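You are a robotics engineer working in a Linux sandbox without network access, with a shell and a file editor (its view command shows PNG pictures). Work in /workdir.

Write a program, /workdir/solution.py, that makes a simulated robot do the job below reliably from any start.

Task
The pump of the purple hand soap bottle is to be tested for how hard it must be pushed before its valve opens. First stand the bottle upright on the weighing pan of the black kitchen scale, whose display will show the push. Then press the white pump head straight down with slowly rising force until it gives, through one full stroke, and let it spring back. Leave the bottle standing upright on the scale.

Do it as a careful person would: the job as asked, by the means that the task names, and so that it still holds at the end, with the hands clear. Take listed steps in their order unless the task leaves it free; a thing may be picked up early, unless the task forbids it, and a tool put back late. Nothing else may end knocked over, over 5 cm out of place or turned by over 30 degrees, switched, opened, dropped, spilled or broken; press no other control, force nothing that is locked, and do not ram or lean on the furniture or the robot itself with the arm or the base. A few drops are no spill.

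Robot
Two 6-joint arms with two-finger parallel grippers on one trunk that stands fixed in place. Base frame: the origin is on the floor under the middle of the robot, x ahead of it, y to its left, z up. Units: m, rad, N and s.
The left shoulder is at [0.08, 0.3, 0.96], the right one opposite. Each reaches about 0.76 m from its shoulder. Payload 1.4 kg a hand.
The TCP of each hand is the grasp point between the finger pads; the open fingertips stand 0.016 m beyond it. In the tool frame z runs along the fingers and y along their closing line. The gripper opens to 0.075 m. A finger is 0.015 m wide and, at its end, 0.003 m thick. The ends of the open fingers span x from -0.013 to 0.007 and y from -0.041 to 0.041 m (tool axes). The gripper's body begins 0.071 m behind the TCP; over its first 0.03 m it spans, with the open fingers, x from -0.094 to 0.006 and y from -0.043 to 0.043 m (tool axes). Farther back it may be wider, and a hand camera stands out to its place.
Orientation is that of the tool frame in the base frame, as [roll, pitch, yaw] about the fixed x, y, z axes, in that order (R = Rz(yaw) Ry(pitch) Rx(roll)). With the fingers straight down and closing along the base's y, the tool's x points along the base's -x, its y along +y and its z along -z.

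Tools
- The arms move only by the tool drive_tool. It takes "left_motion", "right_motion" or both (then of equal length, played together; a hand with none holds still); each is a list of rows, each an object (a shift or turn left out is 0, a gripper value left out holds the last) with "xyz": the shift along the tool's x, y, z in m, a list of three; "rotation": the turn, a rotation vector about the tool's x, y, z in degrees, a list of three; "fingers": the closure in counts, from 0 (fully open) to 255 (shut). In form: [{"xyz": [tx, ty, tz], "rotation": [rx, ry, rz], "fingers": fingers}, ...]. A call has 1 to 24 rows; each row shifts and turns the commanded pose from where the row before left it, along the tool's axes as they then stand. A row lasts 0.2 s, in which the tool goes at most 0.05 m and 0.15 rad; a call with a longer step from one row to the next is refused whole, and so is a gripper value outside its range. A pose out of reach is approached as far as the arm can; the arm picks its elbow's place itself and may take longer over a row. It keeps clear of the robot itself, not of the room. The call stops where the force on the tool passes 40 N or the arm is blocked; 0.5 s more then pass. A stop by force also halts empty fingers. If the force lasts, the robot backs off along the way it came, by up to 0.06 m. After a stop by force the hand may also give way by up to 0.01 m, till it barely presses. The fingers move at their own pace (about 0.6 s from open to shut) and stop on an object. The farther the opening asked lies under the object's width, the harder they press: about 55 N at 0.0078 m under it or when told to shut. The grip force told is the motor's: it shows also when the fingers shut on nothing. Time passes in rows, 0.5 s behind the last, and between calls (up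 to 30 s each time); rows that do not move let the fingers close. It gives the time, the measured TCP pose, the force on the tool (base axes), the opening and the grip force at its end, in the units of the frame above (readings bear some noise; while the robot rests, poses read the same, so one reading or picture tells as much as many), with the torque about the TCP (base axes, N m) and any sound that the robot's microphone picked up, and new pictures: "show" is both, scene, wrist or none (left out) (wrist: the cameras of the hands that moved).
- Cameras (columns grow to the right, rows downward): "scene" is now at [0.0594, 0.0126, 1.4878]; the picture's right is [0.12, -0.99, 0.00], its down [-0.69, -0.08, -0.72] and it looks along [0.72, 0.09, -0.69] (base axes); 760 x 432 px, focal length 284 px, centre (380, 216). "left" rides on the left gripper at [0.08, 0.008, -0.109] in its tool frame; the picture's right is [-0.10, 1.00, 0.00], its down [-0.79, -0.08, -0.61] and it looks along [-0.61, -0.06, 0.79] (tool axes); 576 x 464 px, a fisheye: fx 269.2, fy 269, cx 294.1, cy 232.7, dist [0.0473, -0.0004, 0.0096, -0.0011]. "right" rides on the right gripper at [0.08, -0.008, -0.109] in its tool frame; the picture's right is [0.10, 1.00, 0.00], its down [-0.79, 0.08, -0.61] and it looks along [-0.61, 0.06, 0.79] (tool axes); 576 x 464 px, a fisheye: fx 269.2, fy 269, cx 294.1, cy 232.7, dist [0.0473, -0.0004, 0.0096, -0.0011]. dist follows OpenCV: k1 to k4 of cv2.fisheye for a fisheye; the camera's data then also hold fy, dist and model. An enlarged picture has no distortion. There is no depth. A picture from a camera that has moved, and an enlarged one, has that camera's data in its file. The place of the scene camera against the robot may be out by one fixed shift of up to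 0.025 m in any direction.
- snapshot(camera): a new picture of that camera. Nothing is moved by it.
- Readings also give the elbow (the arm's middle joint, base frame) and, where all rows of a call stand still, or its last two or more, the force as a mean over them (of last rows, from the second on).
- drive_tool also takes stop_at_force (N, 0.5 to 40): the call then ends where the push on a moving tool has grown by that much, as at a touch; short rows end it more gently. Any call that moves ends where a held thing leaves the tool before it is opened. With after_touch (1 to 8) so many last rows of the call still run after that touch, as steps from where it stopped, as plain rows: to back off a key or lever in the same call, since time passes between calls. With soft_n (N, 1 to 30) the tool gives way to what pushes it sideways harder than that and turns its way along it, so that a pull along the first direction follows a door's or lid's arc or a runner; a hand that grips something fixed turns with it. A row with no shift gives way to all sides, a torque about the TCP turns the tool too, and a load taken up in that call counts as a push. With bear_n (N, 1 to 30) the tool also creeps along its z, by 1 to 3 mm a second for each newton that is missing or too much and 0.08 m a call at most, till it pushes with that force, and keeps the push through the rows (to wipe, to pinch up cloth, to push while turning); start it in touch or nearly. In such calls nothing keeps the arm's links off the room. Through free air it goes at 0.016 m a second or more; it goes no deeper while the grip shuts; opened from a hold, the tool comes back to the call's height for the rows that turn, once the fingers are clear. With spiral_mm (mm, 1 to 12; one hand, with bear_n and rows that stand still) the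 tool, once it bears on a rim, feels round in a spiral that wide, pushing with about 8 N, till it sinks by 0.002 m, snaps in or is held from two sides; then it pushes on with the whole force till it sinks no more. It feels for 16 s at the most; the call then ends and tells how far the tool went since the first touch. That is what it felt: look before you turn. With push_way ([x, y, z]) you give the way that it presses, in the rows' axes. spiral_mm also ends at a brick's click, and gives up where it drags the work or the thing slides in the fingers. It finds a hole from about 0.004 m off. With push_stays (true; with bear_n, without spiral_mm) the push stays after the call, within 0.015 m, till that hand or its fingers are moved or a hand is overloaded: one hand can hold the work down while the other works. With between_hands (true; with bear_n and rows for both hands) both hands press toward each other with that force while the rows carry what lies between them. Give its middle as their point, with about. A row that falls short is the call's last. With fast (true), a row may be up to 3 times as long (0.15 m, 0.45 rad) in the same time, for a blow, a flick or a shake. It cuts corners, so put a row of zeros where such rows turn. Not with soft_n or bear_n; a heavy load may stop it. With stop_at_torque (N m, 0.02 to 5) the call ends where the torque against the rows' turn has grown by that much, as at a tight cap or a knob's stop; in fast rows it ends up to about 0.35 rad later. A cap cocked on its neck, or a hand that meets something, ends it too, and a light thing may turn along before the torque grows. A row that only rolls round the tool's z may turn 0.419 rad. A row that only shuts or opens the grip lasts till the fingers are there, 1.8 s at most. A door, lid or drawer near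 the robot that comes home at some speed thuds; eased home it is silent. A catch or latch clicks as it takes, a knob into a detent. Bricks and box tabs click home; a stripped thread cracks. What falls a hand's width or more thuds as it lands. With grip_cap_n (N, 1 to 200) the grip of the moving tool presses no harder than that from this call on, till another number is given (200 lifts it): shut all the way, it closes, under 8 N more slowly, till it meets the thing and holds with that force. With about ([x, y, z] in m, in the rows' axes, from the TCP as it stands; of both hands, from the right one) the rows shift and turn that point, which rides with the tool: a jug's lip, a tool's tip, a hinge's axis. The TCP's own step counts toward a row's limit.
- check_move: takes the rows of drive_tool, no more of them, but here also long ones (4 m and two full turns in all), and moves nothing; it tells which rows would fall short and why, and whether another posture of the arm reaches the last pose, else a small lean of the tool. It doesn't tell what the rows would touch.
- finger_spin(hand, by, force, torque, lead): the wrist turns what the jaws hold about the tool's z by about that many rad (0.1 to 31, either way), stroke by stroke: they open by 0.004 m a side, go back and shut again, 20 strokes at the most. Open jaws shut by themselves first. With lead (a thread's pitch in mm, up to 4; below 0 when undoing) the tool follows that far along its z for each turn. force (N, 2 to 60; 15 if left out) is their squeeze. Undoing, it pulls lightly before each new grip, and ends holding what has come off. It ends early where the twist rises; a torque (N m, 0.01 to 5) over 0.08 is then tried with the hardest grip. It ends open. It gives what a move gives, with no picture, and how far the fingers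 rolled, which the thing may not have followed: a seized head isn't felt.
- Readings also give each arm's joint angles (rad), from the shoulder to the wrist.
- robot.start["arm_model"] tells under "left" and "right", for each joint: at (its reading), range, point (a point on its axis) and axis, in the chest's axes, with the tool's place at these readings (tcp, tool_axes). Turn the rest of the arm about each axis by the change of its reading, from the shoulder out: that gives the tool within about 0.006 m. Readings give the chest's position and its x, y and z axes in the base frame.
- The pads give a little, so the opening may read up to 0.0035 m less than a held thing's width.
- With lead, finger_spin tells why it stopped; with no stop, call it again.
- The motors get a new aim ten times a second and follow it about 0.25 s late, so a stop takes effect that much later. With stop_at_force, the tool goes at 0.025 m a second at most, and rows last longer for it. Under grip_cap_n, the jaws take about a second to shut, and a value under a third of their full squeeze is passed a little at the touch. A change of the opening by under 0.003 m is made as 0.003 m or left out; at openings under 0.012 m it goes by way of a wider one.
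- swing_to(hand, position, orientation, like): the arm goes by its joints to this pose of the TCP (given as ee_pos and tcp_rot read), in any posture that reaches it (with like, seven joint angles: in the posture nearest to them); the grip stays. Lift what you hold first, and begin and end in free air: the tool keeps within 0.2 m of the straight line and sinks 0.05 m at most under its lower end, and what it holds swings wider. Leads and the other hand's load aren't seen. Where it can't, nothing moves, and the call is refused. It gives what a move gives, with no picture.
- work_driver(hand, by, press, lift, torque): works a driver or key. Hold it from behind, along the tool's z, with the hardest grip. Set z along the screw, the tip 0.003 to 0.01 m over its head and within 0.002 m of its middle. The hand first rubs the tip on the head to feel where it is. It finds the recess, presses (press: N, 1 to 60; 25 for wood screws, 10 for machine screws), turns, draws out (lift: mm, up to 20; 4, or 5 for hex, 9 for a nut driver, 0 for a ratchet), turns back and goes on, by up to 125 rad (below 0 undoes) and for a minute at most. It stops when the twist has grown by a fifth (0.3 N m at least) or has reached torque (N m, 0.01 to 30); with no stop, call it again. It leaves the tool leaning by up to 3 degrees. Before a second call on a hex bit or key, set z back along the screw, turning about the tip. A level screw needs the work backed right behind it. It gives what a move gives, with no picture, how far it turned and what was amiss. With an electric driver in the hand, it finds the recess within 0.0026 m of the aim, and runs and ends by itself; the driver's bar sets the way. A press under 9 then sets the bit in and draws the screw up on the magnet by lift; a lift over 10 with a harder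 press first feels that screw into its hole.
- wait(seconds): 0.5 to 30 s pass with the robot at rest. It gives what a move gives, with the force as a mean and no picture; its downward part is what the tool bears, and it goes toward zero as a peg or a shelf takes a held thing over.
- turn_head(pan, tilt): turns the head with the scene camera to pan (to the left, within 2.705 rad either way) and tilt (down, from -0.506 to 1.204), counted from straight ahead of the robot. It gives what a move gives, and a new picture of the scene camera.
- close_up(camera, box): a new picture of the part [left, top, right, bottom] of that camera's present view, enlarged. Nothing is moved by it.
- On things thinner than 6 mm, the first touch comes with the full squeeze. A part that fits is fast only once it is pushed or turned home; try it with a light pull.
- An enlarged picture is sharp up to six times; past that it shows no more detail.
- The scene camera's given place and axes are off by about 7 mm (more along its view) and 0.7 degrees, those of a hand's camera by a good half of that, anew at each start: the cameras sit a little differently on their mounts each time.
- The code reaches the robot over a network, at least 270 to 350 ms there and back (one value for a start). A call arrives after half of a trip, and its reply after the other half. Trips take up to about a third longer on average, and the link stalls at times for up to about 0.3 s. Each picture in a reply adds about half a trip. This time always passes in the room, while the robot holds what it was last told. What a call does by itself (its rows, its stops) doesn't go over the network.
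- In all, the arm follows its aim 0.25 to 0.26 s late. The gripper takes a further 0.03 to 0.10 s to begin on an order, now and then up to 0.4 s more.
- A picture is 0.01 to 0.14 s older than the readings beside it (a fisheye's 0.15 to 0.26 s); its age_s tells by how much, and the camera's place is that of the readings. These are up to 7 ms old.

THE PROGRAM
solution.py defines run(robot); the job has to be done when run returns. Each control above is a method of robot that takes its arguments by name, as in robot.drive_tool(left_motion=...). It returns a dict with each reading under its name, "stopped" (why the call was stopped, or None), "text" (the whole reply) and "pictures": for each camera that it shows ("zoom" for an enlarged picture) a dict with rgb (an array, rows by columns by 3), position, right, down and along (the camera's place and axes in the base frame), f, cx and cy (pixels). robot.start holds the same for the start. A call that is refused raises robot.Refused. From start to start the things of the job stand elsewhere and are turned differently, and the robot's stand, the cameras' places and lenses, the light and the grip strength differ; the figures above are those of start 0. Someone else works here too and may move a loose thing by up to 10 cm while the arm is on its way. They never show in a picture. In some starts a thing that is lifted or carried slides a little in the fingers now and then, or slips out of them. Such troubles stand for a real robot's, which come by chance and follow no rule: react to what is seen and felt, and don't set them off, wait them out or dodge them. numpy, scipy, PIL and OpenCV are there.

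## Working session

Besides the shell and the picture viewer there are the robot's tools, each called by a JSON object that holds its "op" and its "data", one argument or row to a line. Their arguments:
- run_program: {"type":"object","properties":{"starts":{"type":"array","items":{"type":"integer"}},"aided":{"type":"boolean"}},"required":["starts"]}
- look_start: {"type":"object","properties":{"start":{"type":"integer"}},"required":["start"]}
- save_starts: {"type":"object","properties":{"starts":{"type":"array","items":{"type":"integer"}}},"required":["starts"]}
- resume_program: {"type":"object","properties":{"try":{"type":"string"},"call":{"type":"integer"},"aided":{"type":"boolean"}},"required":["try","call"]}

Start 0 reads:
t: 0.0
left_ee_pos: [0.3056, 0.2997, 1.0331]
left_tcp_rot: [-3.135, 0.002, 3.14]
left_contact_force: [-0.8, 0.1, -0.3]
left_wrist_torque: [0.02, 0.04, -0.04]
left_gripper_width: 0.0749
left_gripper_force: 0.1
left_joint angles: [-0.003, 0.084, 0.0, 1.525, 1.531, 1.564, -0.003]
left_elbow: [0.1021, 0.2999, 1.2228]
right_ee_pos: [0.2371, -0.4629, 1.0345]
right_tcp_rot: [-3.133, 0.0, 3.138]
right_contact_force: [1.0, 0.0, -0.9]
right_wrist_torque: [-0.06, -0.04, 0.0]
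right_gripper_width: 0.0749
right_gripper_force: 0.0
right_joint angles: [-0.632, 0.024, 0.0, 1.585, 1.529, 1.578, -0.627]
right_elbow: [0.0811, -0.315, 1.2241]
chest position: [-0.0, 0.0, 0.96]
chest axes: [[1.0, 0.0, 0.0], [0.0, 1.0, 0.0], [0.0, 0.0, 1.0]]
head pan, tilt: [0.119, 0.764]
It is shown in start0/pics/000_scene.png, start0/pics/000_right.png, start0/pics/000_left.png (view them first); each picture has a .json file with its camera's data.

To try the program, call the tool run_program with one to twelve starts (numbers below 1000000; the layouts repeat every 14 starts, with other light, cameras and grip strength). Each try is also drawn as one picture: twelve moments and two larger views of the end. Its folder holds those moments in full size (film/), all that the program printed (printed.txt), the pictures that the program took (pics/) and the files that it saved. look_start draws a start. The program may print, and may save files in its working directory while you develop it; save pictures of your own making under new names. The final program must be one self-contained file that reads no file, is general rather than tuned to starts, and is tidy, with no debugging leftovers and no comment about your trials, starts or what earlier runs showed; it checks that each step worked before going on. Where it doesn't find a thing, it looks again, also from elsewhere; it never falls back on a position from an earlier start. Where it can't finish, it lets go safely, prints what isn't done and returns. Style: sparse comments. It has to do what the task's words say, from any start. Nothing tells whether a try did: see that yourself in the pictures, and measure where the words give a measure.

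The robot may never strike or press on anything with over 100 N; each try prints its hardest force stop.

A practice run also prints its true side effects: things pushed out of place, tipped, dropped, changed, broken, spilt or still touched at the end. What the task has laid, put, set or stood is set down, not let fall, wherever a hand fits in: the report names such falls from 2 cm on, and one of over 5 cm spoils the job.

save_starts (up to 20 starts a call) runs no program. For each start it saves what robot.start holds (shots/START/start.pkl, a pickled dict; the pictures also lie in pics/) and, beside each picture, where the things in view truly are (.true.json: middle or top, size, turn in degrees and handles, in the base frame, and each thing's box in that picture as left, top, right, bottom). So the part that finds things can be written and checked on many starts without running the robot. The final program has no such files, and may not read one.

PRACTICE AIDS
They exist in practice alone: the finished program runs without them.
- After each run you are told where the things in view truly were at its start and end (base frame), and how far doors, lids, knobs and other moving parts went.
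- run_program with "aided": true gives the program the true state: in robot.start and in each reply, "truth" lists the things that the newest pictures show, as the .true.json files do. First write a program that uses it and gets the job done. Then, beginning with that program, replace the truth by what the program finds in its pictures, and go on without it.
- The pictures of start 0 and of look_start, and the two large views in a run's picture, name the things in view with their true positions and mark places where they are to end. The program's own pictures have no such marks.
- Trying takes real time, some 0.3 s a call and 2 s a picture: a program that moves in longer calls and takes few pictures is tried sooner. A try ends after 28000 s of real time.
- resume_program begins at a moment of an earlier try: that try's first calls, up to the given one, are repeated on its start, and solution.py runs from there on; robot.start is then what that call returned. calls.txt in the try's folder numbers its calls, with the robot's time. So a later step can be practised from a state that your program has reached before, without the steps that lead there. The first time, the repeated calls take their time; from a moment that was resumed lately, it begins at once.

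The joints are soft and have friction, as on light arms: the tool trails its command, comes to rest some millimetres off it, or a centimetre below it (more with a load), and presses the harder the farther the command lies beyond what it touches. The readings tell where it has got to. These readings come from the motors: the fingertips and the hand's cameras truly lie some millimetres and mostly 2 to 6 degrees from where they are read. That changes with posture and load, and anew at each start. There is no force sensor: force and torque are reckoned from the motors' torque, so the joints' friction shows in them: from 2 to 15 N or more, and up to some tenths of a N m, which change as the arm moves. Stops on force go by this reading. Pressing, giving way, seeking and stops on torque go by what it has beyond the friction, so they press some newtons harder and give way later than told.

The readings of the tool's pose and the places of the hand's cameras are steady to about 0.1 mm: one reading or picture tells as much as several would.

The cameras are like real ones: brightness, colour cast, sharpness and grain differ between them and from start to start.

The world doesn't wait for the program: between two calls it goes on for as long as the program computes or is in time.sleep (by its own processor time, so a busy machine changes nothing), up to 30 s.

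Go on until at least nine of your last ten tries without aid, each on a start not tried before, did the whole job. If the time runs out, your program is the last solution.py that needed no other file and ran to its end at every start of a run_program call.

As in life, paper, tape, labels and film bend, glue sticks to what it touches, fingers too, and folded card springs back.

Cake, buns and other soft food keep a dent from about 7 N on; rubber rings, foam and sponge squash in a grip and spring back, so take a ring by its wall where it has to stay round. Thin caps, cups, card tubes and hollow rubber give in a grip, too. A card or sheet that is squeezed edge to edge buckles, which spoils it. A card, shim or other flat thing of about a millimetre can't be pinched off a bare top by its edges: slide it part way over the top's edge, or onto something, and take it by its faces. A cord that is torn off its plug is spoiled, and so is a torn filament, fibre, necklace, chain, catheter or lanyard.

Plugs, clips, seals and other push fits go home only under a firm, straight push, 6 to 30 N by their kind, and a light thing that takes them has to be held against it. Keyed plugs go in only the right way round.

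```bash
cd /workdir; ls -laR . | head -50; cat start0/pics/*.json; nproc; python3 -V; python3 -c "import cv2, scipy, numpy; print(cv2.__version__, scipy.__version__, numpy.__version__)"; pip list 2>/dev/null
```

```text
.:
total 16
drwxr-xr-x  4 agent agent 4096 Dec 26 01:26 .
drwxr-xr-x 22 root  root  4096 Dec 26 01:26 ..
drwxr-xr-x  2 agent agent 4096 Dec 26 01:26 pics
drwxr-xr-x  3 agent agent 4096 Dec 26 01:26 start0

./pics:
total 8
drwxr-xr-x 2 agent agent 4096 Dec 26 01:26 .
drwxr-xr-x 4 agent agent 4096 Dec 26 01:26 ..

./start0:
total 12
drwxr-xr-x 3 agent agent 4096 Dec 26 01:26 .
drwxr-xr-x 4 agent agent 4096 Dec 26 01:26 ..
drwxr-xr-x 2 agent agent 4096 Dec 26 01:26 pics

./start0/pics:
total 1236
drwxr-xr-x 2 agent agent   4096 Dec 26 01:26 .
drwxr-xr-x 3 agent agent   4096 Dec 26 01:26 ..
-rw-r--r-- 1 agent agent    276 Jan  1  1970 000_left.json
-rw-r--r-- 1 agent agent 369607 Jan  1  1970 000_left.png
-rw-r--r-- 1 agent agent    275 Jan  1  1970 000_right.json
-rw-r--r-- 1 agent agent 338291 Jan  1  1970 000_right.png
-rw-r--r-- 1 agent agent    198 Jan  1  1970 000_scene.json
-rw-r--r-- 1 agent agent 529824 Jan  1  1970 000_scene.png
{"position": [0.2254, 0.3085, 1.1421], "right": [0.0996, 0.995, -0.0066], "down": [0.7858, -0.0747, 0.6139], "along": [0.6103, -0.0663, -0.7893], "f": 269.2, "cx": 294.1, "cy": 232.7, "fy": 269.0, "dist": [0.0473, -0.0004, 0.0096, -0.0011], "model": "fisheye", "age_s": 0.196}{"position": [0.1574, -0.4701, 1.144], "right": [-0.0933, 0.9956, -0.0085], "down": [0.7869, 0.0789, 0.612], "along": [0.6099, 0.0503, -0.7908], "f": 269.2, "cx": 294.1, "cy": 232.7, "fy": 269.0, "dist": [0.0473, -0.0004, 0.0096, -0.0011], "model": "fisheye", "age_s": 0.239}{"position": [0.0594, 0.0126, 1.4878], "right": [0.1186, -0.9929, 0.0], "down":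 [-0.6873, -0.0821, -0.7217], "along": [0.7166, 0.0856, -0.6922], "f": 284.3, "cx": 380.0, "cy": 216.0, "age_s": 0.112}2
Python 3.13.15
4.12.0 1.16.1 2.3.5
```

View /workdir/start0/pics/000_scene.png

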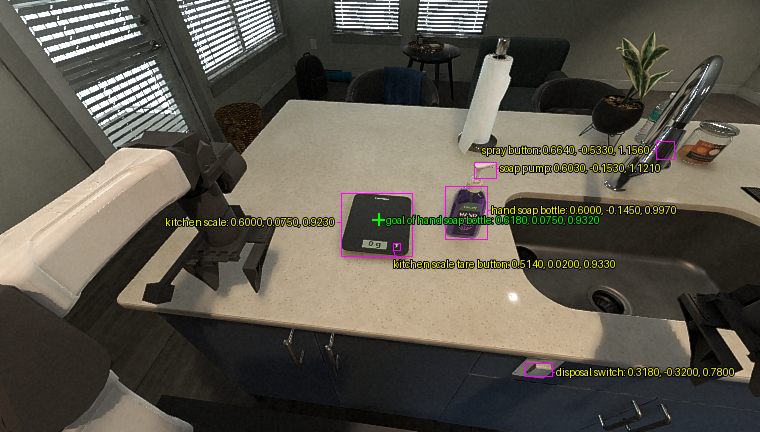

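View /workdir/start0/pics/000_right.png

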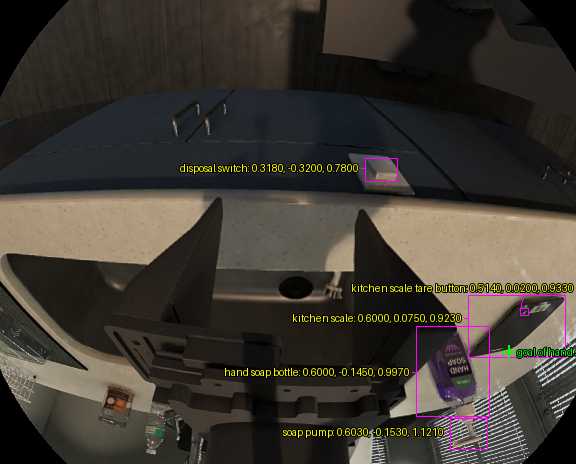

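View /workdir/start0/pics/000_left.png

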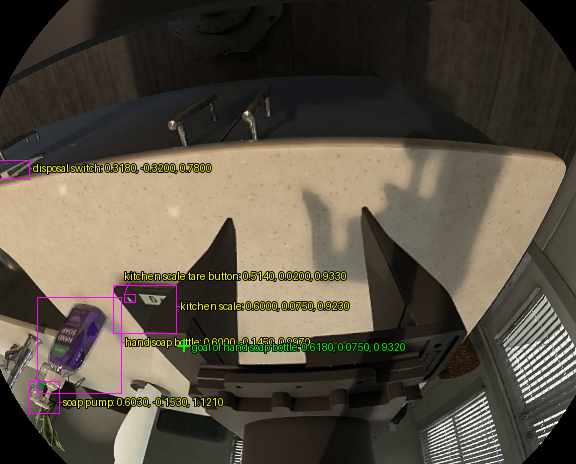

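{"op": "save_starts", "data": {
  "starts": [0,1,2,3,4,5,6,7,8,9,10,11,12,13,14,15,16,17,18,19]
}}

```text
shots/0: start.pkl, pics/000_scene.true.json, pics/000_right.true.json, pics/000_left.true.json
shots/1: start.pkl, pics/000_scene.true.json, pics/000_right.true.json, pics/000_left.true.json
shots/2: start.pkl, pics/000_scene.true.json, pics/000_right.true.json, pics/000_left.true.json
shots/3: start.pkl, pics/000_scene.true.json, pics/000_right.true.json, pics/000_left.true.json
shots/4: start.pkl, pics/000_scene.true.json, pics/000_right.true.json, pics/000_left.true.json
shots/5: start.pkl, pics/000_scene.true.json, pics/000_right.true.json, pics/000_left.true.json
shots/6: start.pkl, pics/000_scene.true.json, pics/000_right.true.json, pics/000_left.true.json
shots/7: start.pkl, pics/000_scene.true.json, pics/000_right.true.json, pics/000_left.true.json
shots/8: start.pkl, pics/000_scene.true.json, pics/000_right.true.json, pics/000_left.true.json
shots/9: start.pkl, pics/000_scene.true.json, pics/000_right.true.json, pics/000_left.true.json
shots/10: start.pkl, pics/000_scene.true.json, pics/000_right.true.json, pics/000_left.true.json
shots/11: start.pkl, pics/000_scene.true.json, pics/000_right.true.json, pics/000_left.true.json
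shots/12: start.pkl, pics/000_scene.true.json, pics/000_right.true.json, pics/000_left.true.json
shots/13: start.pkl, pics/000_scene.true.json, pics/000_right.true.json, pics/000_left.true.json
shots/14: start.pkl, pics/000_scene.true.json, pics/000_right.true.json, pics/000_left.true.json
shots/15: start.pkl, pics/000_scene.true.json, pics/000_right.true.json, pics/000_left.true.json
shots/16: start.pkl, pics/000_scene.true.json, pics/000_right.true.json, pics/000_left.true.json
shots/17: start.pkl, pics/000_scene.true.json, pics/000_right.true.json, pics/000_left.true.json
shots/18: start.pkl, pics/000_scene.true.json, pics/000_right.true.json, pics/000_left.true.json
shots/19: start.pkl, pics/000_scene.true.json, pics/000_right.true.json, pics/000_left.true.json
```

```bash
cd /workdir; ls shots/0 shots/0/pics; cat shots/0/pics/000_scene.true.json; echo; python3 -c "
import pickle, numpy as np
s=pickle.load(open('shots/0/start.pkl','rb'))
def show(d,ind=0):
    for k,v in d.items():
        if isinstance(v,dict):
            print(' '*ind+str(k)); show(v,ind+2)
        elif isinstance(v,np.ndarray) and v.size>20: print(' '*ind+str(k), v.shape, v.dtype)
        else: print(' '*ind+str(k), repr(v))
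show(s)
"
```

```text
shots/0:
pics
start.pkl

shots/0/pics:
000_left.json
000_left.png
000_left.true.json
000_right.json
000_right.png
000_right.true.json
000_scene.json
000_scene.png
000_scene.true.json
{"time_s": 0.0, "things": [{"name": "hand soap bottle", "centre": [0.6, -0.145, 0.997], "size": [0.084, 0.049, 0.166], "yaw": -90.0, "tilt": 0, "foot_top_z": [0.914, 1.08], "box": [445, 186, 487, 239]}, {"name": "kitchen scale pan", "top": [0.618, 0.075, 0.932], "size": [0.146, 0.14], "yaw": -90.0}, {"name": "soap pump", "centre": [0.603, -0.153, 1.121], "handles": [[0.6, -0.145, 1.128]], "moves": "slides", "axis": [0.0, 0.0, -1.0], "now": -0.0, "shut_open": [0.0, 0.013], "box": [474, 162, 496, 178]}, {"name": "disposal switch", "centre": [0.318, -0.32, 0.78], "handles": [[0.313, -0.32, 0.799]], "moves": "turns", "axis": [0.0, 1.0, 0.0], "pivot": [0.321, -0.32, 0.78], "now": -6.0, "shut_open": [-6.0, 6.0], "box": [525, 363, 552, 376]}, {"name": "kitchen scale tare button", "centre": [0.514, 0.02, 0.933], "handles": [[0.514, 0.02, 0.935]], "moves": "slides", "axis": [0.0, 0.0, -1.0], "now": -0.0, "shut_open": [0.0, 0.002], "box": [393, 243, 400, 250]}, {"name": "kitchen scale", "centre": [0.6, 0.075, 0.923], "size": [0.17, 0.22, 0.018], "yaw": -90.0, "tilt": 0, "foot_top_z": [0.914, 0.932], "box": [341, 193, 412, 256]}, {"name": "spray button", "centre": [0.664, -0.533, 1.156], "handles": [[0.66, -0.531, 1.157]], "moves": "slides", "axis": [0.81, -0.49, -0.33], "now": -0.0, "shut_open": [0.0, 0.003], "box": [656, 141, 674, 159]}]}
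stopped None
text 't: 0.0\nleft_ee_pos: [0.3056, 0.2997, 1.0331]\nleft_tcp_rot: [-3.135, 0.002, 3.14]\nleft_contact_force: [-0.8, 0.1, -0.3]\nleft_wrist_torque: [0.02, 0.04, -0.04]\nleft_gripper_width: 0.0749\nleft_gripper_force: 0.1\nleft_joint angles: [-0.003, 0.084, 0.0, 1.525, 1.531, 1.564, -0.003]\nleft_elbow: [0.1021, 0.2999, 1.2228]\nright_ee_pos: [0.2371, -0.4629, 1.0345]\nright_tcp_rot: [-3.133, 0.0, 3.138]\nright_contact_force: [1.0, 0.0, -0.9]\nright_wrist_torque: [-0.06, -0.04, 0.0]\nright_gripper_width: 0.0749\nright_gripper_force: 0.0\nright_joint angles: [-0.632, 0.024, 0.0, 1.585, 1.529, 1.578, -0.627]\nright_elbow: [0.0811, -0.315, 1.2241]\nchest position: [-0.0, 0.0, 0.96]\nchest axes: [[1.0, 0.0, 0.0], [0.0, 1.0, 0.0], [0.0, 0.0, 1.0]]\nhead pan, tilt: [0.119, 0.764]'
t 0.0
left_ee_pos [0.3056, 0.2997, 1.0331]
left_tcp_rot [-3.135, 0.002, 3.14]
left_contact_force [-0.8, 0.1, -0.3]
left_wrist_torque [0.02, 0.04, -0.04]
left_gripper_width 0.0749
left_gripper_force 0.1
left_joint angles [-0.003, 0.084, 0.0, 1.525, 1.531, 1.564, -0.003]
left_elbow [0.1021, 0.2999, 1.2228]
right_ee_pos [0.2371, -0.4629, 1.0345]
right_tcp_rot [-3.133, 0.0, 3.138]
right_contact_force [1.0, 0.0, -0.9]
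right_wrist_torque [-0.06, -0.04, 0.0]
right_gripper_width 0.0749
right_gripper_force 0.0
right_joint angles [-0.632, 0.024, 0.0, 1.585, 1.529, 1.578, -0.627]
right_elbow [0.0811, -0.315, 1.2241]
chest position [-0.0, 0.0, 0.96]
chest axes [[1.0, 0.0, 0.0], [0.0, 1.0, 0.0], [0.0, 0.0, 1.0]]
head pan, tilt [0.119, 0.764]
pictures
  scene
    position array([0.0594, 0.0126, 1.4878])
    right array([ 0.1186, -0.9929,  0.    ])
    down array([-0.6873, -0.0821, -0.7217])
    along array([ 0.7166,  0.0856, -0.6922])
    f 284.3
    cx 380.0
    cy 216.0
    age_s 0.112
    rgb (432, 760, 3) uint8
  right
    position array([ 0.1574, -0.4701,  1.144 ])
    right array([-0.0933,  0.9956, -0.0085])
    down array([0.7869, 0.0789, 0.612 ])
    along array([ 0.6099,  0.0503, -0.7908])
    f 269.2
    cx 294.1
    cy 232.7
    fy 269.0
    dist array([ 0.0473, -0.0004,  0.0096, -0.0011])
    model 'fisheye'
    age_s 0.239
    rgb (464, 576, 3) uint8
  left
    position array([0.2254, 0.3085, 1.1421])
    right array([ 0.0996,  0.995 , -0.0066])
    down array([ 0.7858, -0.0747,  0.6139])
    along array([ 0.6103, -0.0663, -0.7893])
    f 269.2
    cx 294.1
    cy 232.7
    fy 269.0
    dist array([ 0.0473, -0.0004,  0.0096, -0.0011])
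    model 'fisheye'
    age_s 0.196
    rgb (464, 576, 3) uint8
arm_model
  left
    at [-0.00262, 0.08412, 0.0, 1.52577, 1.53013, 1.56416, -0.00419]
    range [[-2.58309, 3.01942], [-1.53589, 2.05949], [0.0, 0.0], [0.03491, 3.05433], [-1.53589, 1.53589], [0.03491, 3.10669], [-2.05949, 2.05949]]
    point [[0.06, 0.3, -0.0409], [0.08, 0.3, 0.0], [0.08, 0.3, 0.0], [0.1022, 0.3001, 0.2631], [0.3494, 0.3007, 0.3134], [0.389, 0.3009, 0.2395], [0.3495, 0.3005, 0.2041]]
    axis [[0.0, 0.0, -1.0], [-0.0027, 1.0, 0.0], [0.0, 0.0, 0.0], [-0.0027, 1.0, 0.0], [-0.0027, 1.0, 0.0], [1.0, 0.0027, 0.0016], [-0.0016, 0.0066, 1.0]]
    slides [False, False, False, False, False, False, False]
    tcp [0.3057, 0.2997, 0.0731]
    tool_axes [[-1.0, 0.0016, -0.0016], [0.0016, 1.0, -0.0066], [0.0016, -0.0066, -1.0]]
  right
    at [-0.63111, 0.02374, 0.0, 1.58424, 1.52821, 1.57743, -0.62692]
    range [[-2.58309, 3.01942], [-1.53589, 2.05949], [0.0, 0.0], [0.03491, 3.05433], [-1.53589, 1.53589], [0.03491, 3.10669], [-2.05949, 2.05949]]
    point [[0.06, -0.3, -0.0409], [0.0762, -0.3118, 0.0], [0.0762, -0.3118, 0.0], [0.0812, -0.3155, 0.2639], [0.2807, -0.4613, 0.3148], [0.3129, -0.4848, 0.241], [0.281, -0.4618, 0.2055]]
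    axis [[0.0, 0.0, 1.0], [0.59, 0.8074, 0.0], [0.0, 0.0, 0.0], [0.59, 0.8074, 0.0], [0.59, 0.8074, 0.0], [-0.8074, 0.59, -0.0054], [0.0005, -0.0085, -1.0]]
    slides [False, False, False, False, False, False, False]
    tcp [0.2371, -0.4627, 0.0745]
    tool_axes [[-1.0, 0.0041, -0.0005], [0.0041, 1.0, -0.0085], [0.0005, -0.0085, -1.0]]
```

```bash
cd /workdir; python3 -c "
import json,pickle
for i in range(20):
    t=json.load(open(f'shots/{i}/pics/000_scene.true.json'))
    s=pickle.load(open(f'shots/{i}/start.pkl','rb'))
    print(i, json.dumps(t)[:1500])
    print()
"
```

```text
0 {"time_s": 0.0, "things": [{"name": "hand soap bottle", "centre": [0.6, -0.145, 0.997], "size": [0.084, 0.049, 0.166], "yaw": -90.0, "tilt": 0, "foot_top_z": [0.914, 1.08], "box": [445, 186, 487, 239]}, {"name": "kitchen scale pan", "top": [0.618, 0.075, 0.932], "size": [0.146, 0.14], "yaw": -90.0}, {"name": "soap pump", "centre": [0.603, -0.153, 1.121], "handles": [[0.6, -0.145, 1.128]], "moves": "slides", "axis": [0.0, 0.0, -1.0], "now": -0.0, "shut_open": [0.0, 0.013], "box": [474, 162, 496, 178]}, {"name": "disposal switch", "centre": [0.318, -0.32, 0.78], "handles": [[0.313, -0.32, 0.799]], "moves": "turns", "axis": [0.0, 1.0, 0.0], "pivot": [0.321, -0.32, 0.78], "now": -6.0, "shut_open": [-6.0, 6.0], "box": [525, 363, 552, 376]}, {"name": "kitchen scale tare button", "centre": [0.514, 0.02, 0.933], "handles": [[0.514, 0.02, 0.935]], "moves": "slides", "axis": [0.0, 0.0, -1.0], "now": -0.0, "shut_open": [0.0, 0.002], "box": [393, 243, 400, 250]}, {"name": "kitchen scale", "centre": [0.6, 0.075, 0.923], "size": [0.17, 0.22, 0.018], "yaw": -90.0, "tilt": 0, "foot_top_z": [0.914, 0.932], "box": [341, 193, 412, 256]}, {"name": "spray button", "centre": [0.664, -0.533, 1.156], "handles":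 [[0.66, -0.531, 1.157]], "moves": "slides", "axis": [0.81, -0.49, -0.33], "now": -0.0, "shut_open": [0.0, 0.003], "box": [656, 141, 674, 159]}]}

1 {"time_s": 0.0, "things": [{"name": "hand soap bottle", "centre": [0.712, -0.08, 0.997], "size": [0.084, 0.049, 0.166], "yaw": -90.0, "tilt": 0, "foot_top_z": [0.914, 1.08], "box": [467, 246, 507, 298]}, {"name": "kitchen scale pan", "top": [0.73, 0.14, 0.932], "size": [0.146, 0.14], "yaw": -90.0}, {"name": "soap pump", "centre": [0.715, -0.088, 1.121], "handles": [[0.712, -0.08, 1.128]], "moves": "slides", "axis": [0.0, 0.0, -1.0], "now": -0.0, "shut_open": [0.0, 0.013], "box": [494, 224, 514, 238]}, {"name": "disposal switch", "centre": [0.368, -0.37, 0.78], "handles": [[0.363, -0.37, 0.799]], "moves": "turns", "axis": [0.0, 1.0, 0.0], "pivot": [0.371, -0.37, 0.78], "now": -6.0, "shut_open": [-6.0, 6.0]}, {"name": "left base unit door", "centre": [0.384, 0.331, 0.521], "handles": [[0.337, 0.188, 0.767]], "moves": "turns", "axis": [0.0, 0.0, -1.0], "pivot": [0.375, 0.52, 0.52], "now": 0.0, "shut_open": [0.0, 108.0], "box": [235, 372, 371, 432]}, {"name": "kitchen scale tare button", "centre": [0.626, 0.085, 0.933], "handles": [[0.626, 0.085, 0.935]], "moves": "slides", "axis": [0.0, 0.0, -1.0], "now": -0.0, "shut_open": [0.0, 0.002], "box": [415, 292, 422, 298]}]}

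2 {"time_s": 0.0, "things": [{"name": "hand soap bottle", "centre": [0.43, -0.13, 0.997], "size": [0.084, 0.049, 0.166], "yaw": -90.0, "tilt": 0, "foot_top_z": [0.914, 1.08], "box": [437, 140, 486, 197]}, {"name": "kitchen scale pan", "top": [0.448, 0.09, 0.932], "size": [0.146, 0.14], "yaw": -90.0}, {"name": "soap pump", "centre": [0.433, -0.138, 1.121], "handles": [[0.43, -0.13, 1.128]], "moves": "slides", "axis": [0.0, 0.0, -1.0], "now": -0.0, "shut_open": [0.0, 0.013], "box": [473, 111, 501, 132]}, {"name": "kitchen scale", "centre": [0.43, 0.09, 0.923], "size": [0.17, 0.22, 0.018], "yaw": -90.0, "tilt": 0, "foot_top_z": [0.914, 0.932], "box": [319, 144, 399, 223]}, {"name": "disposal switch", "centre": [0.318, -0.42, 0.78], "handles": [[0.313, -0.42, 0.799]], "moves": "turns", "axis": [0.0, 1.0, 0.0], "pivot": [0.321, -0.42, 0.78], "now": -6.0, "shut_open": [-6.0, 6.0], "box": [547, 254, 574, 266]}, {"name": "kitchen scale tare button", "centre": [0.344, 0.035, 0.933], "handles": [[0.344, 0.035, 0.935]], "moves": "slides", "axis": [0.0, 0.0, -1.0], "now": -0.0, "shut_open": [0.0, 0.002], "box": [378, 208, 386, 215]}, {"name": "soap pump collar", "centre": [0.43, -0.13, 1.009], "size": [0.035, 0.035, 0.17], "yaw": -90.0, "tilt": 0, "foot_top_z": [0.924, 1.094], "box": [462, 128, 484, 151]}]}

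3 {"time_s": 0.0, "things": [{"name": "hand soap bottle", "centre": [0.6, 0.13, 0.997], "size": [0.084, 0.049, 0.166], "yaw": -90.0, "tilt": 0, "foot_top_z": [0.914, 1.08], "box": [326, 206, 365, 260]}, {"name": "kitchen scale pan", "top": [0.618, 0.35, 0.932], "size": [0.146, 0.14], "yaw": -90.0}, {"name": "soap pump", "centre": [0.603, 0.122, 1.121], "handles": [[0.6, 0.13, 1.128]], "moves": "slides", "axis": [0.0, 0.0, -1.0], "now": -0.0, "shut_open": [0.0, 0.013], "box": [334, 178, 358, 195]}, {"name": "kitchen scale tare button", "centre": [0.514, 0.295, 0.933], "handles": [[0.514, 0.295, 0.935]], "moves": "slides", "axis": [0.0, 0.0, -1.0], "now": -0.0, "shut_open": [0.0, 0.002], "box": [264, 268, 272, 274]}, {"name": "disposal switch", "centre": [0.318, -0.32, 0.78], "handles": [[0.313, -0.32, 0.799]], "moves": "turns", "axis": [0.0, 1.0, 0.0], "pivot": [0.321, -0.32, 0.78], "now": -6.0, "shut_open": [-6.0, 6.0], "box": [541, 410, 570, 426]}, {"name": "kitchen scale", "centre": [0.6, 0.35, 0.923], "size": [0.17, 0.22, 0.018], "yaw": -90.0, "tilt": 0, "foot_top_z": [0.914, 0.932], "box": [221, 214, 303, 281]}, {"name": "soap pump collar", "centre": [0.6, 0.13, 1.009], "size": [0.035, 0.035, 0.17], "yaw": -90.0, "tilt": 0, "foot_top_z": [0.924, 1.094], "box": [334, 193, 351, 214]}, {"name": "spray button", "centre": [0.664, -0.533, 1.156], "handles": [[0.66, -0.531, 1.157]], "moves": "slides", "axis": [0.81, -0.49, -0.33], "now": -0.0, "shut_open": [0.0, 0.003], "box": [66

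4 {"time_s": 0.0, "things": [{"name": "hand soap bottle", "centre": [0.6, 0.019, 0.997], "size": [0.084, 0.049, 0.166], "yaw": -90.0, "tilt": 0, "foot_top_z": [0.914, 1.08], "box": [363, 212, 395, 259]}, {"name": "kitchen scale pan", "top": [0.618, 0.239, 0.932], "size": [0.146, 0.14], "yaw": -90.0}, {"name": "soap pump", "centre": [0.603, 0.011, 1.121], "handles": [[0.6, 0.019, 1.128]], "moves": "slides", "axis": [0.0, 0.0, -1.0], "now": -0.0, "shut_open": [0.0, 0.013], "box": [373, 187, 393, 203]}, {"name": "kitchen scale tare button", "centre": [0.514, 0.184, 0.933], "handles": [[0.514, 0.184, 0.935]], "moves": "slides", "axis": [0.0, 0.0, -1.0], "now": -0.0, "shut_open": [0.0, 0.002], "box": [310, 271, 317, 277]}, {"name": "disposal switch", "centre": [0.318, -0.42, 0.78], "handles": [[0.313, -0.42, 0.799]], "moves": "turns", "axis": [0.0, 1.0, 0.0], "pivot": [0.321, -0.42, 0.78], "now": -6.0, "shut_open": [-6.0, 6.0], "box": [556, 376, 583, 389]}, {"name": "kitchen scale", "centre": [0.6, 0.239, 0.923], "size": [0.17, 0.22, 0.018], "yaw": -90.0, "tilt": 0, "foot_top_z": [0.914, 0.932], "box": [258, 223, 335, 283]}, {"name": "soap pump collar", "centre": [0.6, 0.019, 1.009], "size": [0.035, 0.035, 0.17], "yaw": -90.0, "tilt": 0, "foot_top_z": [0.924, 1.094], "box": [371, 201, 386, 219]}]}

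5 {"time_s": 0.0, "things": [{"name": "hand soap bottle", "centre": [0.542, -0.13, 0.997], "size": [0.084, 0.049, 0.166], "yaw": -90.0, "tilt": 0, "foot_top_z": [0.914, 1.08], "box": [344, 164, 383, 222]}, {"name": "kitchen scale pan", "top": [0.56, 0.09, 0.932], "size": [0.146, 0.14], "yaw": -90.0}, {"name": "soap pump", "centre": [0.545, -0.138, 1.121], "handles": [[0.542, -0.13, 1.128]], "moves": "slides", "axis": [0.0, 0.0, -1.0], "now": -0.0, "shut_open": [0.0, 0.013], "box": [354, 131, 377, 154]}, {"name": "disposal switch", "centre": [0.368, -0.42, 0.78], "handles": [[0.363, -0.42, 0.799]], "moves": "turns", "axis": [0.0, 1.0, 0.0], "pivot": [0.371, -0.42, 0.78], "now": -6.0, "shut_open": [-6.0, 6.0], "box": [491, 270, 501, 280]}, {"name": "kitchen scale tare button", "centre": [0.456, 0.035, 0.933], "handles": [[0.456, 0.035, 0.935]], "moves": "slides", "axis": [0.0, 0.0, -1.0], "now": -0.0, "shut_open": [0.0, 0.002], "box": [291, 248, 300, 256]}, {"name": "kitchen scale", "centre": [0.542, 0.09, 0.923], "size": [0.17, 0.22, 0.018], "yaw": -90.0, "tilt": 0, "foot_top_z": [0.914, 0.932], "box": [225, 189, 311, 275]}, {"name": "left base unit door", "centre": [0.384, 0.281, 0.521], "handles": [[0.337, 0.138, 0.767]], "moves": "turns", "axis": [0.0, 0.0, -1.0], "pivot": [0.375, 0.47, 0.52], "now": 0.0, "shut_open": [0.0, 108.0], "box": [97, 312, 322, 421]}, {"name": "soap pump collar", "centre": [0.542, -0.13, 1.009], "size": [0.035, 0.035, 0.17], "yaw": -90.0, "tilt": 0, 

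6 {"time_s": 0.0, "things": [{"name": "hand soap bottle", "centre": [0.6, 0.097, 0.997], "size": [0.084, 0.049, 0.166], "yaw": -90.0, "tilt": 0, "foot_top_z": [0.914, 1.08], "box": [419, 174, 463, 235]}, {"name": "kitchen scale pan", "top": [0.618, 0.317, 0.932], "size": [0.146, 0.14], "yaw": -90.0}, {"name": "soap pump", "centre": [0.603, 0.089, 1.121], "handles": [[0.6, 0.097, 1.128]], "moves": "slides", "axis": [0.0, 0.0, -1.0], "now": -0.0, "shut_open": [0.0, 0.013], "box": [444, 146, 470, 164]}, {"name": "kitchen scale tare button", "centre": [0.514, 0.262, 0.933], "handles": [[0.514, 0.262, 0.935]], "moves": "slides", "axis": [0.0, 0.0, -1.0], "now": -0.0, "shut_open": [0.0, 0.002], "box": [353, 223, 361, 230]}, {"name": "disposal switch", "centre": [0.318, -0.37, 0.78], "handles": [[0.313, -0.37, 0.799]], "moves": "turns", "axis": [0.0, 1.0, 0.0], "pivot": [0.321, -0.37, 0.78], "now": -6.0, "shut_open": [-6.0, 6.0]}, {"name": "kitchen scale", "centre": [0.6, 0.317, 0.923], "size": [0.17, 0.22, 0.018], "yaw": -90.0, "tilt": 0, "foot_top_z": [0.914, 0.932], "box": [315, 167, 396, 237]}, {"name": "soap pump collar", "centre": [0.6, 0.097, 1.009], "size": [0.035, 0.035, 0.17], "yaw": -90.0, "tilt": 0, "foot_top_z": [0.924, 1.094], "box": [438, 161, 457, 184]}]}

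7 {"time_s": 0.0, "things": [{"name": "hand soap bottle", "centre": [0.699, -0.13, 0.997], "size": [0.084, 0.049, 0.166], "yaw": -90.0, "tilt": 0, "foot_top_z": [0.914, 1.08], "box": [350, 199, 386, 253]}, {"name": "kitchen scale pan", "top": [0.717, 0.09, 0.932], "size": [0.146, 0.14], "yaw": -90.0}, {"name": "soap pump", "centre": [0.702, -0.138, 1.121], "handles": [[0.699, -0.13, 1.128]], "moves": "slides", "axis": [0.0, 0.0, -1.0], "now": -0.0, "shut_open": [0.0, 0.013], "box": [361, 169, 381, 188]}, {"name": "disposal switch", "centre": [0.368, -0.42, 0.78], "handles": [[0.363, -0.42, 0.799]], "moves": "turns", "axis": [0.0, 1.0, 0.0], "pivot": [0.371, -0.42, 0.78], "now": -6.0, "shut_open": [-6.0, 6.0], "box": [516, 364, 538, 383]}, {"name": "left base unit door", "centre": [0.384, 0.281, 0.521], "handles": [[0.337, 0.138, 0.767]], "moves": "turns", "axis": [0.0, 0.0, -1.0], "pivot": [0.375, 0.47, 0.52], "now": 0.0, "shut_open": [0.0, 108.0], "box": [172, 409, 290, 432]}]}

8 {"time_s": 0.0, "things": [{"name": "hand soap bottle", "centre": [0.6, -0.203, 0.997], "size": [0.084, 0.049, 0.166], "yaw": -90.0, "tilt": 0, "foot_top_z": [0.914, 1.08], "box": [375, 212, 416, 274]}, {"name": "kitchen scale pan", "top": [0.618, 0.017, 0.932], "size": [0.146, 0.14], "yaw": -90.0}, {"name": "soap pump", "centre": [0.603, -0.211, 1.121], "handles": [[0.6, -0.203, 1.128]], "moves": "slides", "axis": [0.0, 0.0, -1.0], "now": -0.0, "shut_open": [0.0, 0.013], "box": [391, 178, 414, 200]}, {"name": "disposal switch", "centre": [0.318, -0.42, 0.78], "handles": [[0.313, -0.42, 0.799]], "moves": "turns", "axis": [0.0, 1.0, 0.0], "pivot": [0.321, -0.42, 0.78], "now": -6.0, "shut_open": [-6.0, 6.0], "box": [526, 381, 551, 403]}, {"name": "kitchen scale tare button", "centre": [0.514, -0.038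, 0.933], "handles": [[0.514, -0.038, 0.935]], "moves": "slides", "axis": [0.0, 0.0, -1.0], "now": -0.0, "shut_open": [0.0, 0.002], "box": [321, 301, 330, 309]}, {"name": "kitchen scale", "centre": [0.6, 0.017, 0.923], "size": [0.17, 0.22, 0.018], "yaw": -90.0, "tilt": 0, "foot_top_z": [0.914, 0.932], "box": [250, 239, 342, 330]}, {"name": "soap pump collar", "centre": [0.6, -0.203, 1.009], "size": [0.035, 0.035, 0.17], "yaw": -90.0, "tilt": 0, "foot_top_z": [0.924, 1.094], "box": [388, 198, 406, 221]}]}

9 {"time_s": 0.0, "things": [{"name": "hand soap bottle", "centre": [0.502, -0.08, 0.997], "size": [0.084, 0.049, 0.166], "yaw": -90.0, "tilt": 0, "foot_top_z": [0.914, 1.08], "box": [366, 196, 403, 250]}, {"name": "kitchen scale pan", "top": [0.52, 0.14, 0.932], "size": [0.146, 0.14], "yaw": -90.0}, {"name": "soap pump", "centre": [0.505, -0.088, 1.121], "handles": [[0.502, -0.08, 1.128]], "moves": "slides", "axis": [0.0, 0.0, -1.0], "now": -0.0, "shut_open": [0.0, 0.013], "box": [378, 167, 402, 188]}, {"name": "kitchen scale tare button", "centre": [0.416, 0.085, 0.933], "handles": [[0.416, 0.085, 0.935]], "moves": "slides", "axis": [0.0, 0.0, -1.0], "now": -0.0, "shut_open": [0.0, 0.002], "box": [312, 272, 320, 280]}, {"name": "kitchen scale", "centre": [0.502, 0.14, 0.923], "size": [0.17, 0.22, 0.018], "yaw": -90.0, "tilt": 0, "foot_top_z": [0.914, 0.932], "box": [250, 212, 330, 295]}, {"name": "disposal switch", "centre": [0.318, -0.37, 0.78], "handles": [[0.313, -0.37, 0.799]], "moves": "turns", "axis": [0.0, 1.0, 0.0], "pivot": [0.321, -0.37, 0.78], "now": -6.0, "shut_open": [-6.0, 6.0], "box": [500, 310, 522, 324]}, {"name": "soap pump collar", "centre": [0.502, -0.08, 1.009], "size": [0.035, 0.035, 0.17], "yaw": -90.0, "tilt": 0, "foot_top_z": [0.924, 1.094], "box":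 [377, 185, 393, 205]}]}

10 {"time_s": 0.0, "things": [{"name": "hand soap bottle", "centre": [0.6, 0.052, 0.997], "size": [0.084, 0.049, 0.166], "yaw": -90.0, "tilt": 0, "foot_top_z": [0.914, 1.08], "box": [355, 208, 387, 256]}, {"name": "kitchen scale pan", "top": [0.618, 0.272, 0.932], "size": [0.146, 0.14], "yaw": -90.0}, {"name": "soap pump", "centre": [0.603, 0.044, 1.121], "handles": [[0.6, 0.052, 1.128]], "moves": "slides", "axis": [0.0, 0.0, -1.0], "now": -0.0, "shut_open": [0.0, 0.013], "box": [365, 184, 385, 200]}, {"name": "kitchen scale tare button", "centre": [0.514, 0.217, 0.933], "handles": [[0.514, 0.217, 0.935]], "moves": "slides", "axis": [0.0, 0.0, -1.0], "now": -0.0, "shut_open": [0.0, 0.002], "box": [302, 264, 309, 270]}, {"name": "disposal switch", "centre": [0.318, -0.42, 0.78], "handles": [[0.313, -0.42, 0.799]], "moves": "turns", "axis": [0.0, 1.0, 0.0], "pivot": [0.321, -0.42, 0.78], "now": -6.0, "shut_open": [-6.0, 6.0], "box": [555, 382, 583, 395]}, {"name": "kitchen scale", "centre": [0.6, 0.272, 0.923], "size": [0.17, 0.22, 0.018], "yaw": -90.0, "tilt": 0, "foot_top_z": [0.914, 0.932], "box": [257, 217, 330, 276]}, {"name": "soap pump collar", "centre": [0.6, 0.052, 1.009], "size": [0.035, 0.035, 0.17], "yaw": -90.0, "tilt": 0, "foot_top_z": [0.924, 1.094], "box": [363, 198, 378, 216]}]}

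11 {"time_s": 0.0, "things": [{"name": "hand soap bottle", "centre": [0.542, -0.08, 0.997], "size": [0.084, 0.049, 0.166], "yaw": -90.0, "tilt": 0, "foot_top_z": [0.914, 1.08], "box": [479, 231, 527, 285]}, {"name": "kitchen scale pan", "top": [0.56, 0.14, 0.932], "size": [0.146, 0.14], "yaw": -90.0}, {"name": "soap pump", "centre": [0.545, -0.088, 1.121], "handles": [[0.542, -0.08, 1.128]], "moves": "slides", "axis": [0.0, 0.0, -1.0], "now": -0.0, "shut_open": [0.0, 0.013], "box": [517, 209, 542, 225]}, {"name": "disposal switch", "centre": [0.368, -0.37, 0.78], "handles": [[0.363, -0.37, 0.799]], "moves": "turns", "axis": [0.0, 1.0, 0.0], "pivot": [0.371, -0.37, 0.78], "now": -6.0, "shut_open": [-6.0, 6.0], "box": [600, 403, 634, 419]}, {"name": "kitchen scale tare button", "centre": [0.456, 0.085, 0.933], "handles": [[0.456, 0.085, 0.935]], "moves": "slides", "axis": [0.0, 0.0, -1.0], "now": -0.0, "shut_open": [0.0, 0.002], "box": [423, 275, 430, 282]}, {"name": "kitchen scale", "centre": [0.542, 0.14, 0.923], "size": [0.17, 0.22, 0.018], "yaw": -90.0, "tilt": 0, "foot_top_z": [0.914, 0.932], "box": [373, 219, 450, 289]}, {"name": "left base unit door", "centre": [0.384, 0.331, 0.521], "handles": [[0.337, 0.188, 0.767]], "moves": "turns", "axis": [0.0, 0.0, -1.0], "pivot": [0.375, 0.52, 0.52], "now": 0.0, "shut_open": [0.0, 108.0], "box": [271, 275, 394, 399]}, {"name": "soap pump collar", "centre": [0.542, -0.08, 1.009], "size": [0.035, 0.035, 0.17], "yaw": -90.0, "tilt": 0,

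12 {"time_s": 0.0, "things": [{"name": "hand soap bottle", "centre": [0.667, -0.18, 0.997], "size": [0.084, 0.049, 0.166], "yaw": -90.0, "tilt": 0, "foot_top_z": [0.914, 1.08], "box": [490, 159, 538, 212]}, {"name": "kitchen scale pan", "top": [0.685, 0.04, 0.932], "size": [0.146, 0.14], "yaw": -90.0}, {"name": "soap pump", "centre": [0.67, -0.188, 1.121], "handles": [[0.667, -0.18, 1.128]], "moves": "slides", "axis": [0.0, 0.0, -1.0], "now": -0.0, "shut_open": [0.0, 0.013], "box": [529, 132, 552, 148]}, {"name": "disposal switch", "centre": [0.318, -0.47, 0.78], "handles": [[0.313, -0.47, 0.799]], "moves": "turns", "axis": [0.0, 1.0, 0.0], "pivot": [0.321, -0.47, 0.78], "now": -6.0, "shut_open": [-6.0, 6.0], "box": [627, 379, 665, 393]}, {"name": "kitchen scale tare button", "centre": [0.581, -0.015, 0.933], "handles": [[0.581, -0.015, 0.935]], "moves": "slides", "axis": [0.0, 0.0, -1.0], "now": -0.0, "shut_open": [0.0, 0.002], "box": [439, 210, 446, 216]}]}

13 {"time_s": 0.0, "things": [{"name": "hand soap bottle", "centre": [0.667, -0.18, 0.997], "size": [0.084, 0.049, 0.166], "yaw": -90.0, "tilt": 0, "foot_top_z": [0.914, 1.08], "box": [485, 265, 531, 325]}, {"name": "kitchen scale pan", "top": [0.685, 0.04, 0.932], "size": [0.146, 0.14], "yaw": -90.0}, {"name": "soap pump", "centre": [0.67, -0.188, 1.121], "handles": [[0.667, -0.18, 1.128]], "moves": "slides", "axis": [0.0, 0.0, -1.0], "now": -0.0, "shut_open": [0.0, 0.013], "box": [515, 240, 538, 257]}, {"name": "disposal switch", "centre": [0.318, -0.47, 0.78], "handles": [[0.313, -0.47, 0.799]], "moves": "turns", "axis": [0.0, 1.0, 0.0], "pivot": [0.321, -0.47, 0.78], "now": -6.0, "shut_open": [-6.0, 6.0]}, {"name": "kitchen scale tare button", "centre": [0.581, -0.015, 0.933], "handles": [[0.581, -0.015, 0.935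]], "moves": "slides", "axis": [0.0, 0.0, -1.0], "now": -0.0, "shut_open": [0.0, 0.002], "box": [430, 327, 438, 334]}]}

14 {"time_s": 0.0, "things": [{"name": "hand soap bottle", "centre": [0.6, -0.145, 0.997], "size": [0.084, 0.049, 0.166], "yaw": -90.0, "tilt": 0, "foot_top_z": [0.914, 1.08], "box": [393, 195, 433, 252]}, {"name": "kitchen scale pan", "top": [0.618, 0.075, 0.932], "size": [0.146, 0.14], "yaw": -90.0}, {"name": "soap pump", "centre": [0.603, -0.153, 1.121], "handles": [[0.6, -0.145, 1.128]], "moves": "slides", "axis": [0.0, 0.0, -1.0], "now": -0.0, "shut_open": [0.0, 0.013], "box": [411, 165, 433, 185]}, {"name": "disposal switch", "centre": [0.318, -0.32, 0.78], "handles": [[0.313, -0.32, 0.799]], "moves": "turns", "axis": [0.0, 1.0, 0.0], "pivot": [0.321, -0.32, 0.78], "now": -6.0, "shut_open": [-6.0, 6.0], "box": [504, 371, 529, 387]}, {"name": "kitchen scale tare button", "centre": [0.514, 0.02, 0.933], "handles": [[0.514, 0.02, 0.935]], "moves": "slides", "axis": [0.0, 0.0, -1.0], "now": -0.0, "shut_open": [0.0, 0.002], "box": [339, 271, 347, 279]}, {"name": "kitchen scale", "centre": [0.6, 0.075, 0.923], "size": [0.17, 0.22, 0.018], "yaw": -90.0, "tilt": 0, "foot_top_z": [0.914, 0.932], "box": [276, 215, 357, 291]}, {"name": "spray button", "centre": [0.664, -0.533, 1.156], "handles": [[0.66, -0.531, 1.157]], "moves": "slides", "axis": [0.81, -0.49, -0.33], "now": -0.0, "shut_open": [0.0, 0.003], "box": [585, 121, 598, 139]}]}

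15 {"time_s": 0.0, "things": [{"name": "hand soap bottle", "centre": [0.712, -0.08, 0.997], "size": [0.084, 0.049, 0.166], "yaw": -90.0, "tilt": 0, "foot_top_z": [0.914, 1.08], "box": [360, 243, 388, 287]}, {"name": "kitchen scale pan", "top": [0.73, 0.14, 0.932], "size": [0.146, 0.14], "yaw": -90.0}, {"name": "soap pump", "centre": [0.715, -0.088, 1.121], "handles": [[0.712, -0.08, 1.128]], "moves": "slides", "axis": [0.0, 0.0, -1.0], "now": -0.0, "shut_open": [0.0, 0.013], "box": [369, 221, 385, 235]}, {"name": "disposal switch", "centre": [0.368, -0.37, 0.78], "handles": [[0.363, -0.37, 0.799]], "moves": "turns", "axis": [0.0, 1.0, 0.0], "pivot": [0.371, -0.37, 0.78], "now": -6.0, "shut_open": [-6.0, 6.0], "box": [501, 401, 519, 418]}, {"name": "left base unit door", "centre": [0.384, 0.331, 0.521], "handles": [[0.337, 0.188, 0.767]], "moves": "turns", "axis": [0.0, 0.0, -1.0], "pivot": [0.375, 0.52, 0.52], "now": 0.0, "shut_open": [0.0, 108.0]}, {"name": "kitchen scale tare button", "centre": [0.626, 0.085, 0.933], "handles": [[0.626, 0.085, 0.935]], "moves": "slides", "axis": [0.0, 0.0, -1.0], "now": -0.0, "shut_open": [0.0, 0.002], "box": [315, 302, 322, 308]}]}

16 {"time_s": 0.0, "things": [{"name": "hand soap bottle", "centre": [0.43, -0.13, 0.997], "size": [0.084, 0.049, 0.166], "yaw": -90.0, "tilt": 0, "foot_top_z": [0.914, 1.08], "box": [489, 226, 553, 294]}, {"name": "kitchen scale pan", "top": [0.448, 0.09, 0.932], "size": [0.146, 0.14], "yaw": -90.0}, {"name": "soap pump", "centre": [0.433, -0.138, 1.121], "handles": [[0.43, -0.13, 1.128]], "moves": "slides", "axis": [0.0, 0.0, -1.0], "now": -0.0, "shut_open": [0.0, 0.013], "box": [540, 199, 574, 221]}, {"name": "kitchen scale", "centre": [0.43, 0.09, 0.923], "size": [0.17, 0.22, 0.018], "yaw": -90.0, "tilt":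 0, "foot_top_z": [0.914, 0.932], "box": [346, 210, 447, 310]}, {"name": "disposal switch", "centre": [0.318, -0.42, 0.78], "handles": [[0.313, -0.42, 0.799]], "moves": "turns", "axis": [0.0, 1.0, 0.0], "pivot": [0.321, -0.42, 0.78], "now": -6.0, "shut_open": [-6.0, 6.0], "box": [632, 393, 672, 410]}, {"name": "kitchen scale tare button", "centre": [0.344, 0.035, 0.933], "handles": [[0.344, 0.035, 0.935]], "moves": "slides", "axis": [0.0, 0.0, -1.0], "now": -0.0, "shut_open": [0.0, 0.002], "box": [415, 291, 425, 300]}, {"name": "soap pump collar", "centre": [0.43, -0.13, 1.009], "size": [0.035, 0.035, 0.17], "yaw": -90.0, "tilt": 0, "foot_top_z": [0.924, 1.094], "box": [525, 216, 552, 241]}]}

17 {"time_s": 0.0, "things": [{"name": "hand soap bottle", "centre": [0.6, 0.13, 0.997], "size": [0.084, 0.049, 0.166], "yaw": -90.0, "tilt": 0, "foot_top_z": [0.914, 1.08], "box": [388, 216, 428, 274]}, {"name": "kitchen scale pan", "top": [0.618, 0.35, 0.932], "size": [0.146, 0.14], "yaw": -90.0}, {"name": "soap pump", "centre": [0.603, 0.122, 1.121], "handles": [[0.6, 0.13, 1.128]], "moves": "slides", "axis": [0.0, 0.0, -1.0], "now": -0.0, "shut_open": [0.0, 0.013], "box": [406, 187, 431, 205]}, {"name": "kitchen scale tare button", "centre": [0.514, 0.295, 0.933], "handles": [[0.514, 0.295, 0.935]], "moves": "slides", "axis": [0.0, 0.0, -1.0], "now": -0.0, "shut_open": [0.0, 0.002], "box": [323, 269, 331, 276]}, {"name": "disposal switch", "centre": [0.318, -0.32, 0.78], "handles": [[0.313, -0.32, 0.799]], "moves": "turns", "axis": [0.0, 1.0, 0.0], "pivot": [0.321, -0.32, 0.78], "now": -6.0, "shut_open": [-6.0, 6.0]}, {"name": "kitchen scale", "centre": [0.6, 0.35, 0.923], "size": [0.17, 0.22, 0.018], "yaw": -90.0, "tilt": 0, "foot_top_z": [0.914, 0.932], "box": [288, 212, 365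, 284]}, {"name": "soap pump collar", "centre": [0.6, 0.13, 1.009], "size": [0.035, 0.035, 0.17], "yaw": -90.0, "tilt": 0, "foot_top_z": [0.924, 1.094], "box": [402, 202, 420, 224]}]}

18 {"time_s": 0.0, "things": [{"name": "hand soap bottle", "centre": [0.6, 0.019, 0.997], "size": [0.084, 0.049, 0.166], "yaw": -90.0, "tilt": 0, "foot_top_z": [0.914, 1.08], "box": [363, 238, 399, 291]}, {"name": "kitchen scale pan", "top": [0.618, 0.239, 0.932], "size": [0.146, 0.14], "yaw": -90.0}, {"name": "soap pump", "centre": [0.603, 0.011, 1.121], "handles": [[0.6, 0.019, 1.128]], "moves": "slides", "axis": [0.0, 0.0, -1.0], "now": -0.0, "shut_open": [0.0, 0.013], "box": [375, 210, 398, 228]}, {"name": "kitchen scale tare button", "centre": [0.514, 0.184, 0.933], "handles": [[0.514, 0.184, 0.935]], "moves": "slides", "axis": [0.0, 0.0, -1.0], "now": -0.0, "shut_open": [0.0, 0.002], "box": [302, 304, 310, 311]}, {"name": "disposal switch", "centre": [0.318, -0.42, 0.78], "handles": [[0.313, -0.42, 0.799]], "moves": "turns", "axis": [0.0, 1.0, 0.0], "pivot": [0.321, -0.42, 0.78], "now": -6.0, "shut_open": [-6.0, 6.0]}, {"name": "kitchen scale", "centre": [0.6, 0.239, 0.923], "size": [0.17, 0.22, 0.018], "yaw": -90.0, "tilt": 0, "foot_top_z": [0.914, 0.932], "box": [244, 248, 331, 318]}, {"name": "soap pump collar", "centre": [0.6, 0.019, 1.009], "size": [0.035, 0.035, 0.17], "yaw": -90.0, "tilt": 0, "foot_top_z": [0.924, 1.094], "box": [373, 225, 390, 246]}]}

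19 {"time_s": 0.0, "things": [{"name": "hand soap bottle", "centre": [0.542, -0.13, 0.997], "size": [0.084, 0.049, 0.166], "yaw": -90.0, "tilt": 0, "foot_top_z": [0.914, 1.08], "box": [416, 257, 456, 309]}, {"name": "kitchen scale pan", "top": [0.56, 0.09, 0.932], "size": [0.146, 0.14], "yaw": -90.0}, {"name": "soap pump", "centre": [0.545, -0.138, 1.121], "handles": [[0.542, -0.13, 1.128]], "moves": "slides", "axis": [0.0, 0.0, -1.0], "now": -0.0, "shut_open": [0.0, 0.013], "box": [438, 232, 460, 249]}, {"name": "disposal switch", "centre": [0.368, -0.42, 0.78], "handles": [[0.363, -0.42, 0.799]], "moves": "turns", "axis": [0.0, 1.0, 0.0], "pivot": [0.371, -0.42, 0.78], "now": -6.0, "shut_open": [-6.0, 6.0], "box": [550, 399, 574, 413]}, {"name": "kitchen scale tare button", "centre": [0.456, 0.035, 0.933], "handles": [[0.456, 0.035, 0.935]], "moves": "slides", "axis": [0.0, 0.0, -1.0], "now": -0.0, "shut_open": [0.0, 0.002], "box": [360, 320, 368, 328]}, {"name": "kitchen scale", "centre": [0.542, 0.09, 0.923], "size": [0.17, 0.22, 0.018], "yaw": -90.0, "tilt": 0, "foot_top_z": [0.914, 0.932], "box": [302, 262, 381, 335]}, {"name": "left base unit door", "centre": [0.384, 0.281, 0.521], "handles": [[0.337, 0.138, 0.767]], "moves": "turns", "axis": [0.0, 0.0, -1.0], "pivot": [0.375, 0.47, 0.52], "now": 0.0, "shut_open": [0.0, 108.0], "box": [185, 373, 345, 432]}, {"name": "soap pump collar", "centre": [0.542, -0.13, 1.009], "size": [0.035, 0.035, 0.17], "yaw": -90.0, "tilt": 0,
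```

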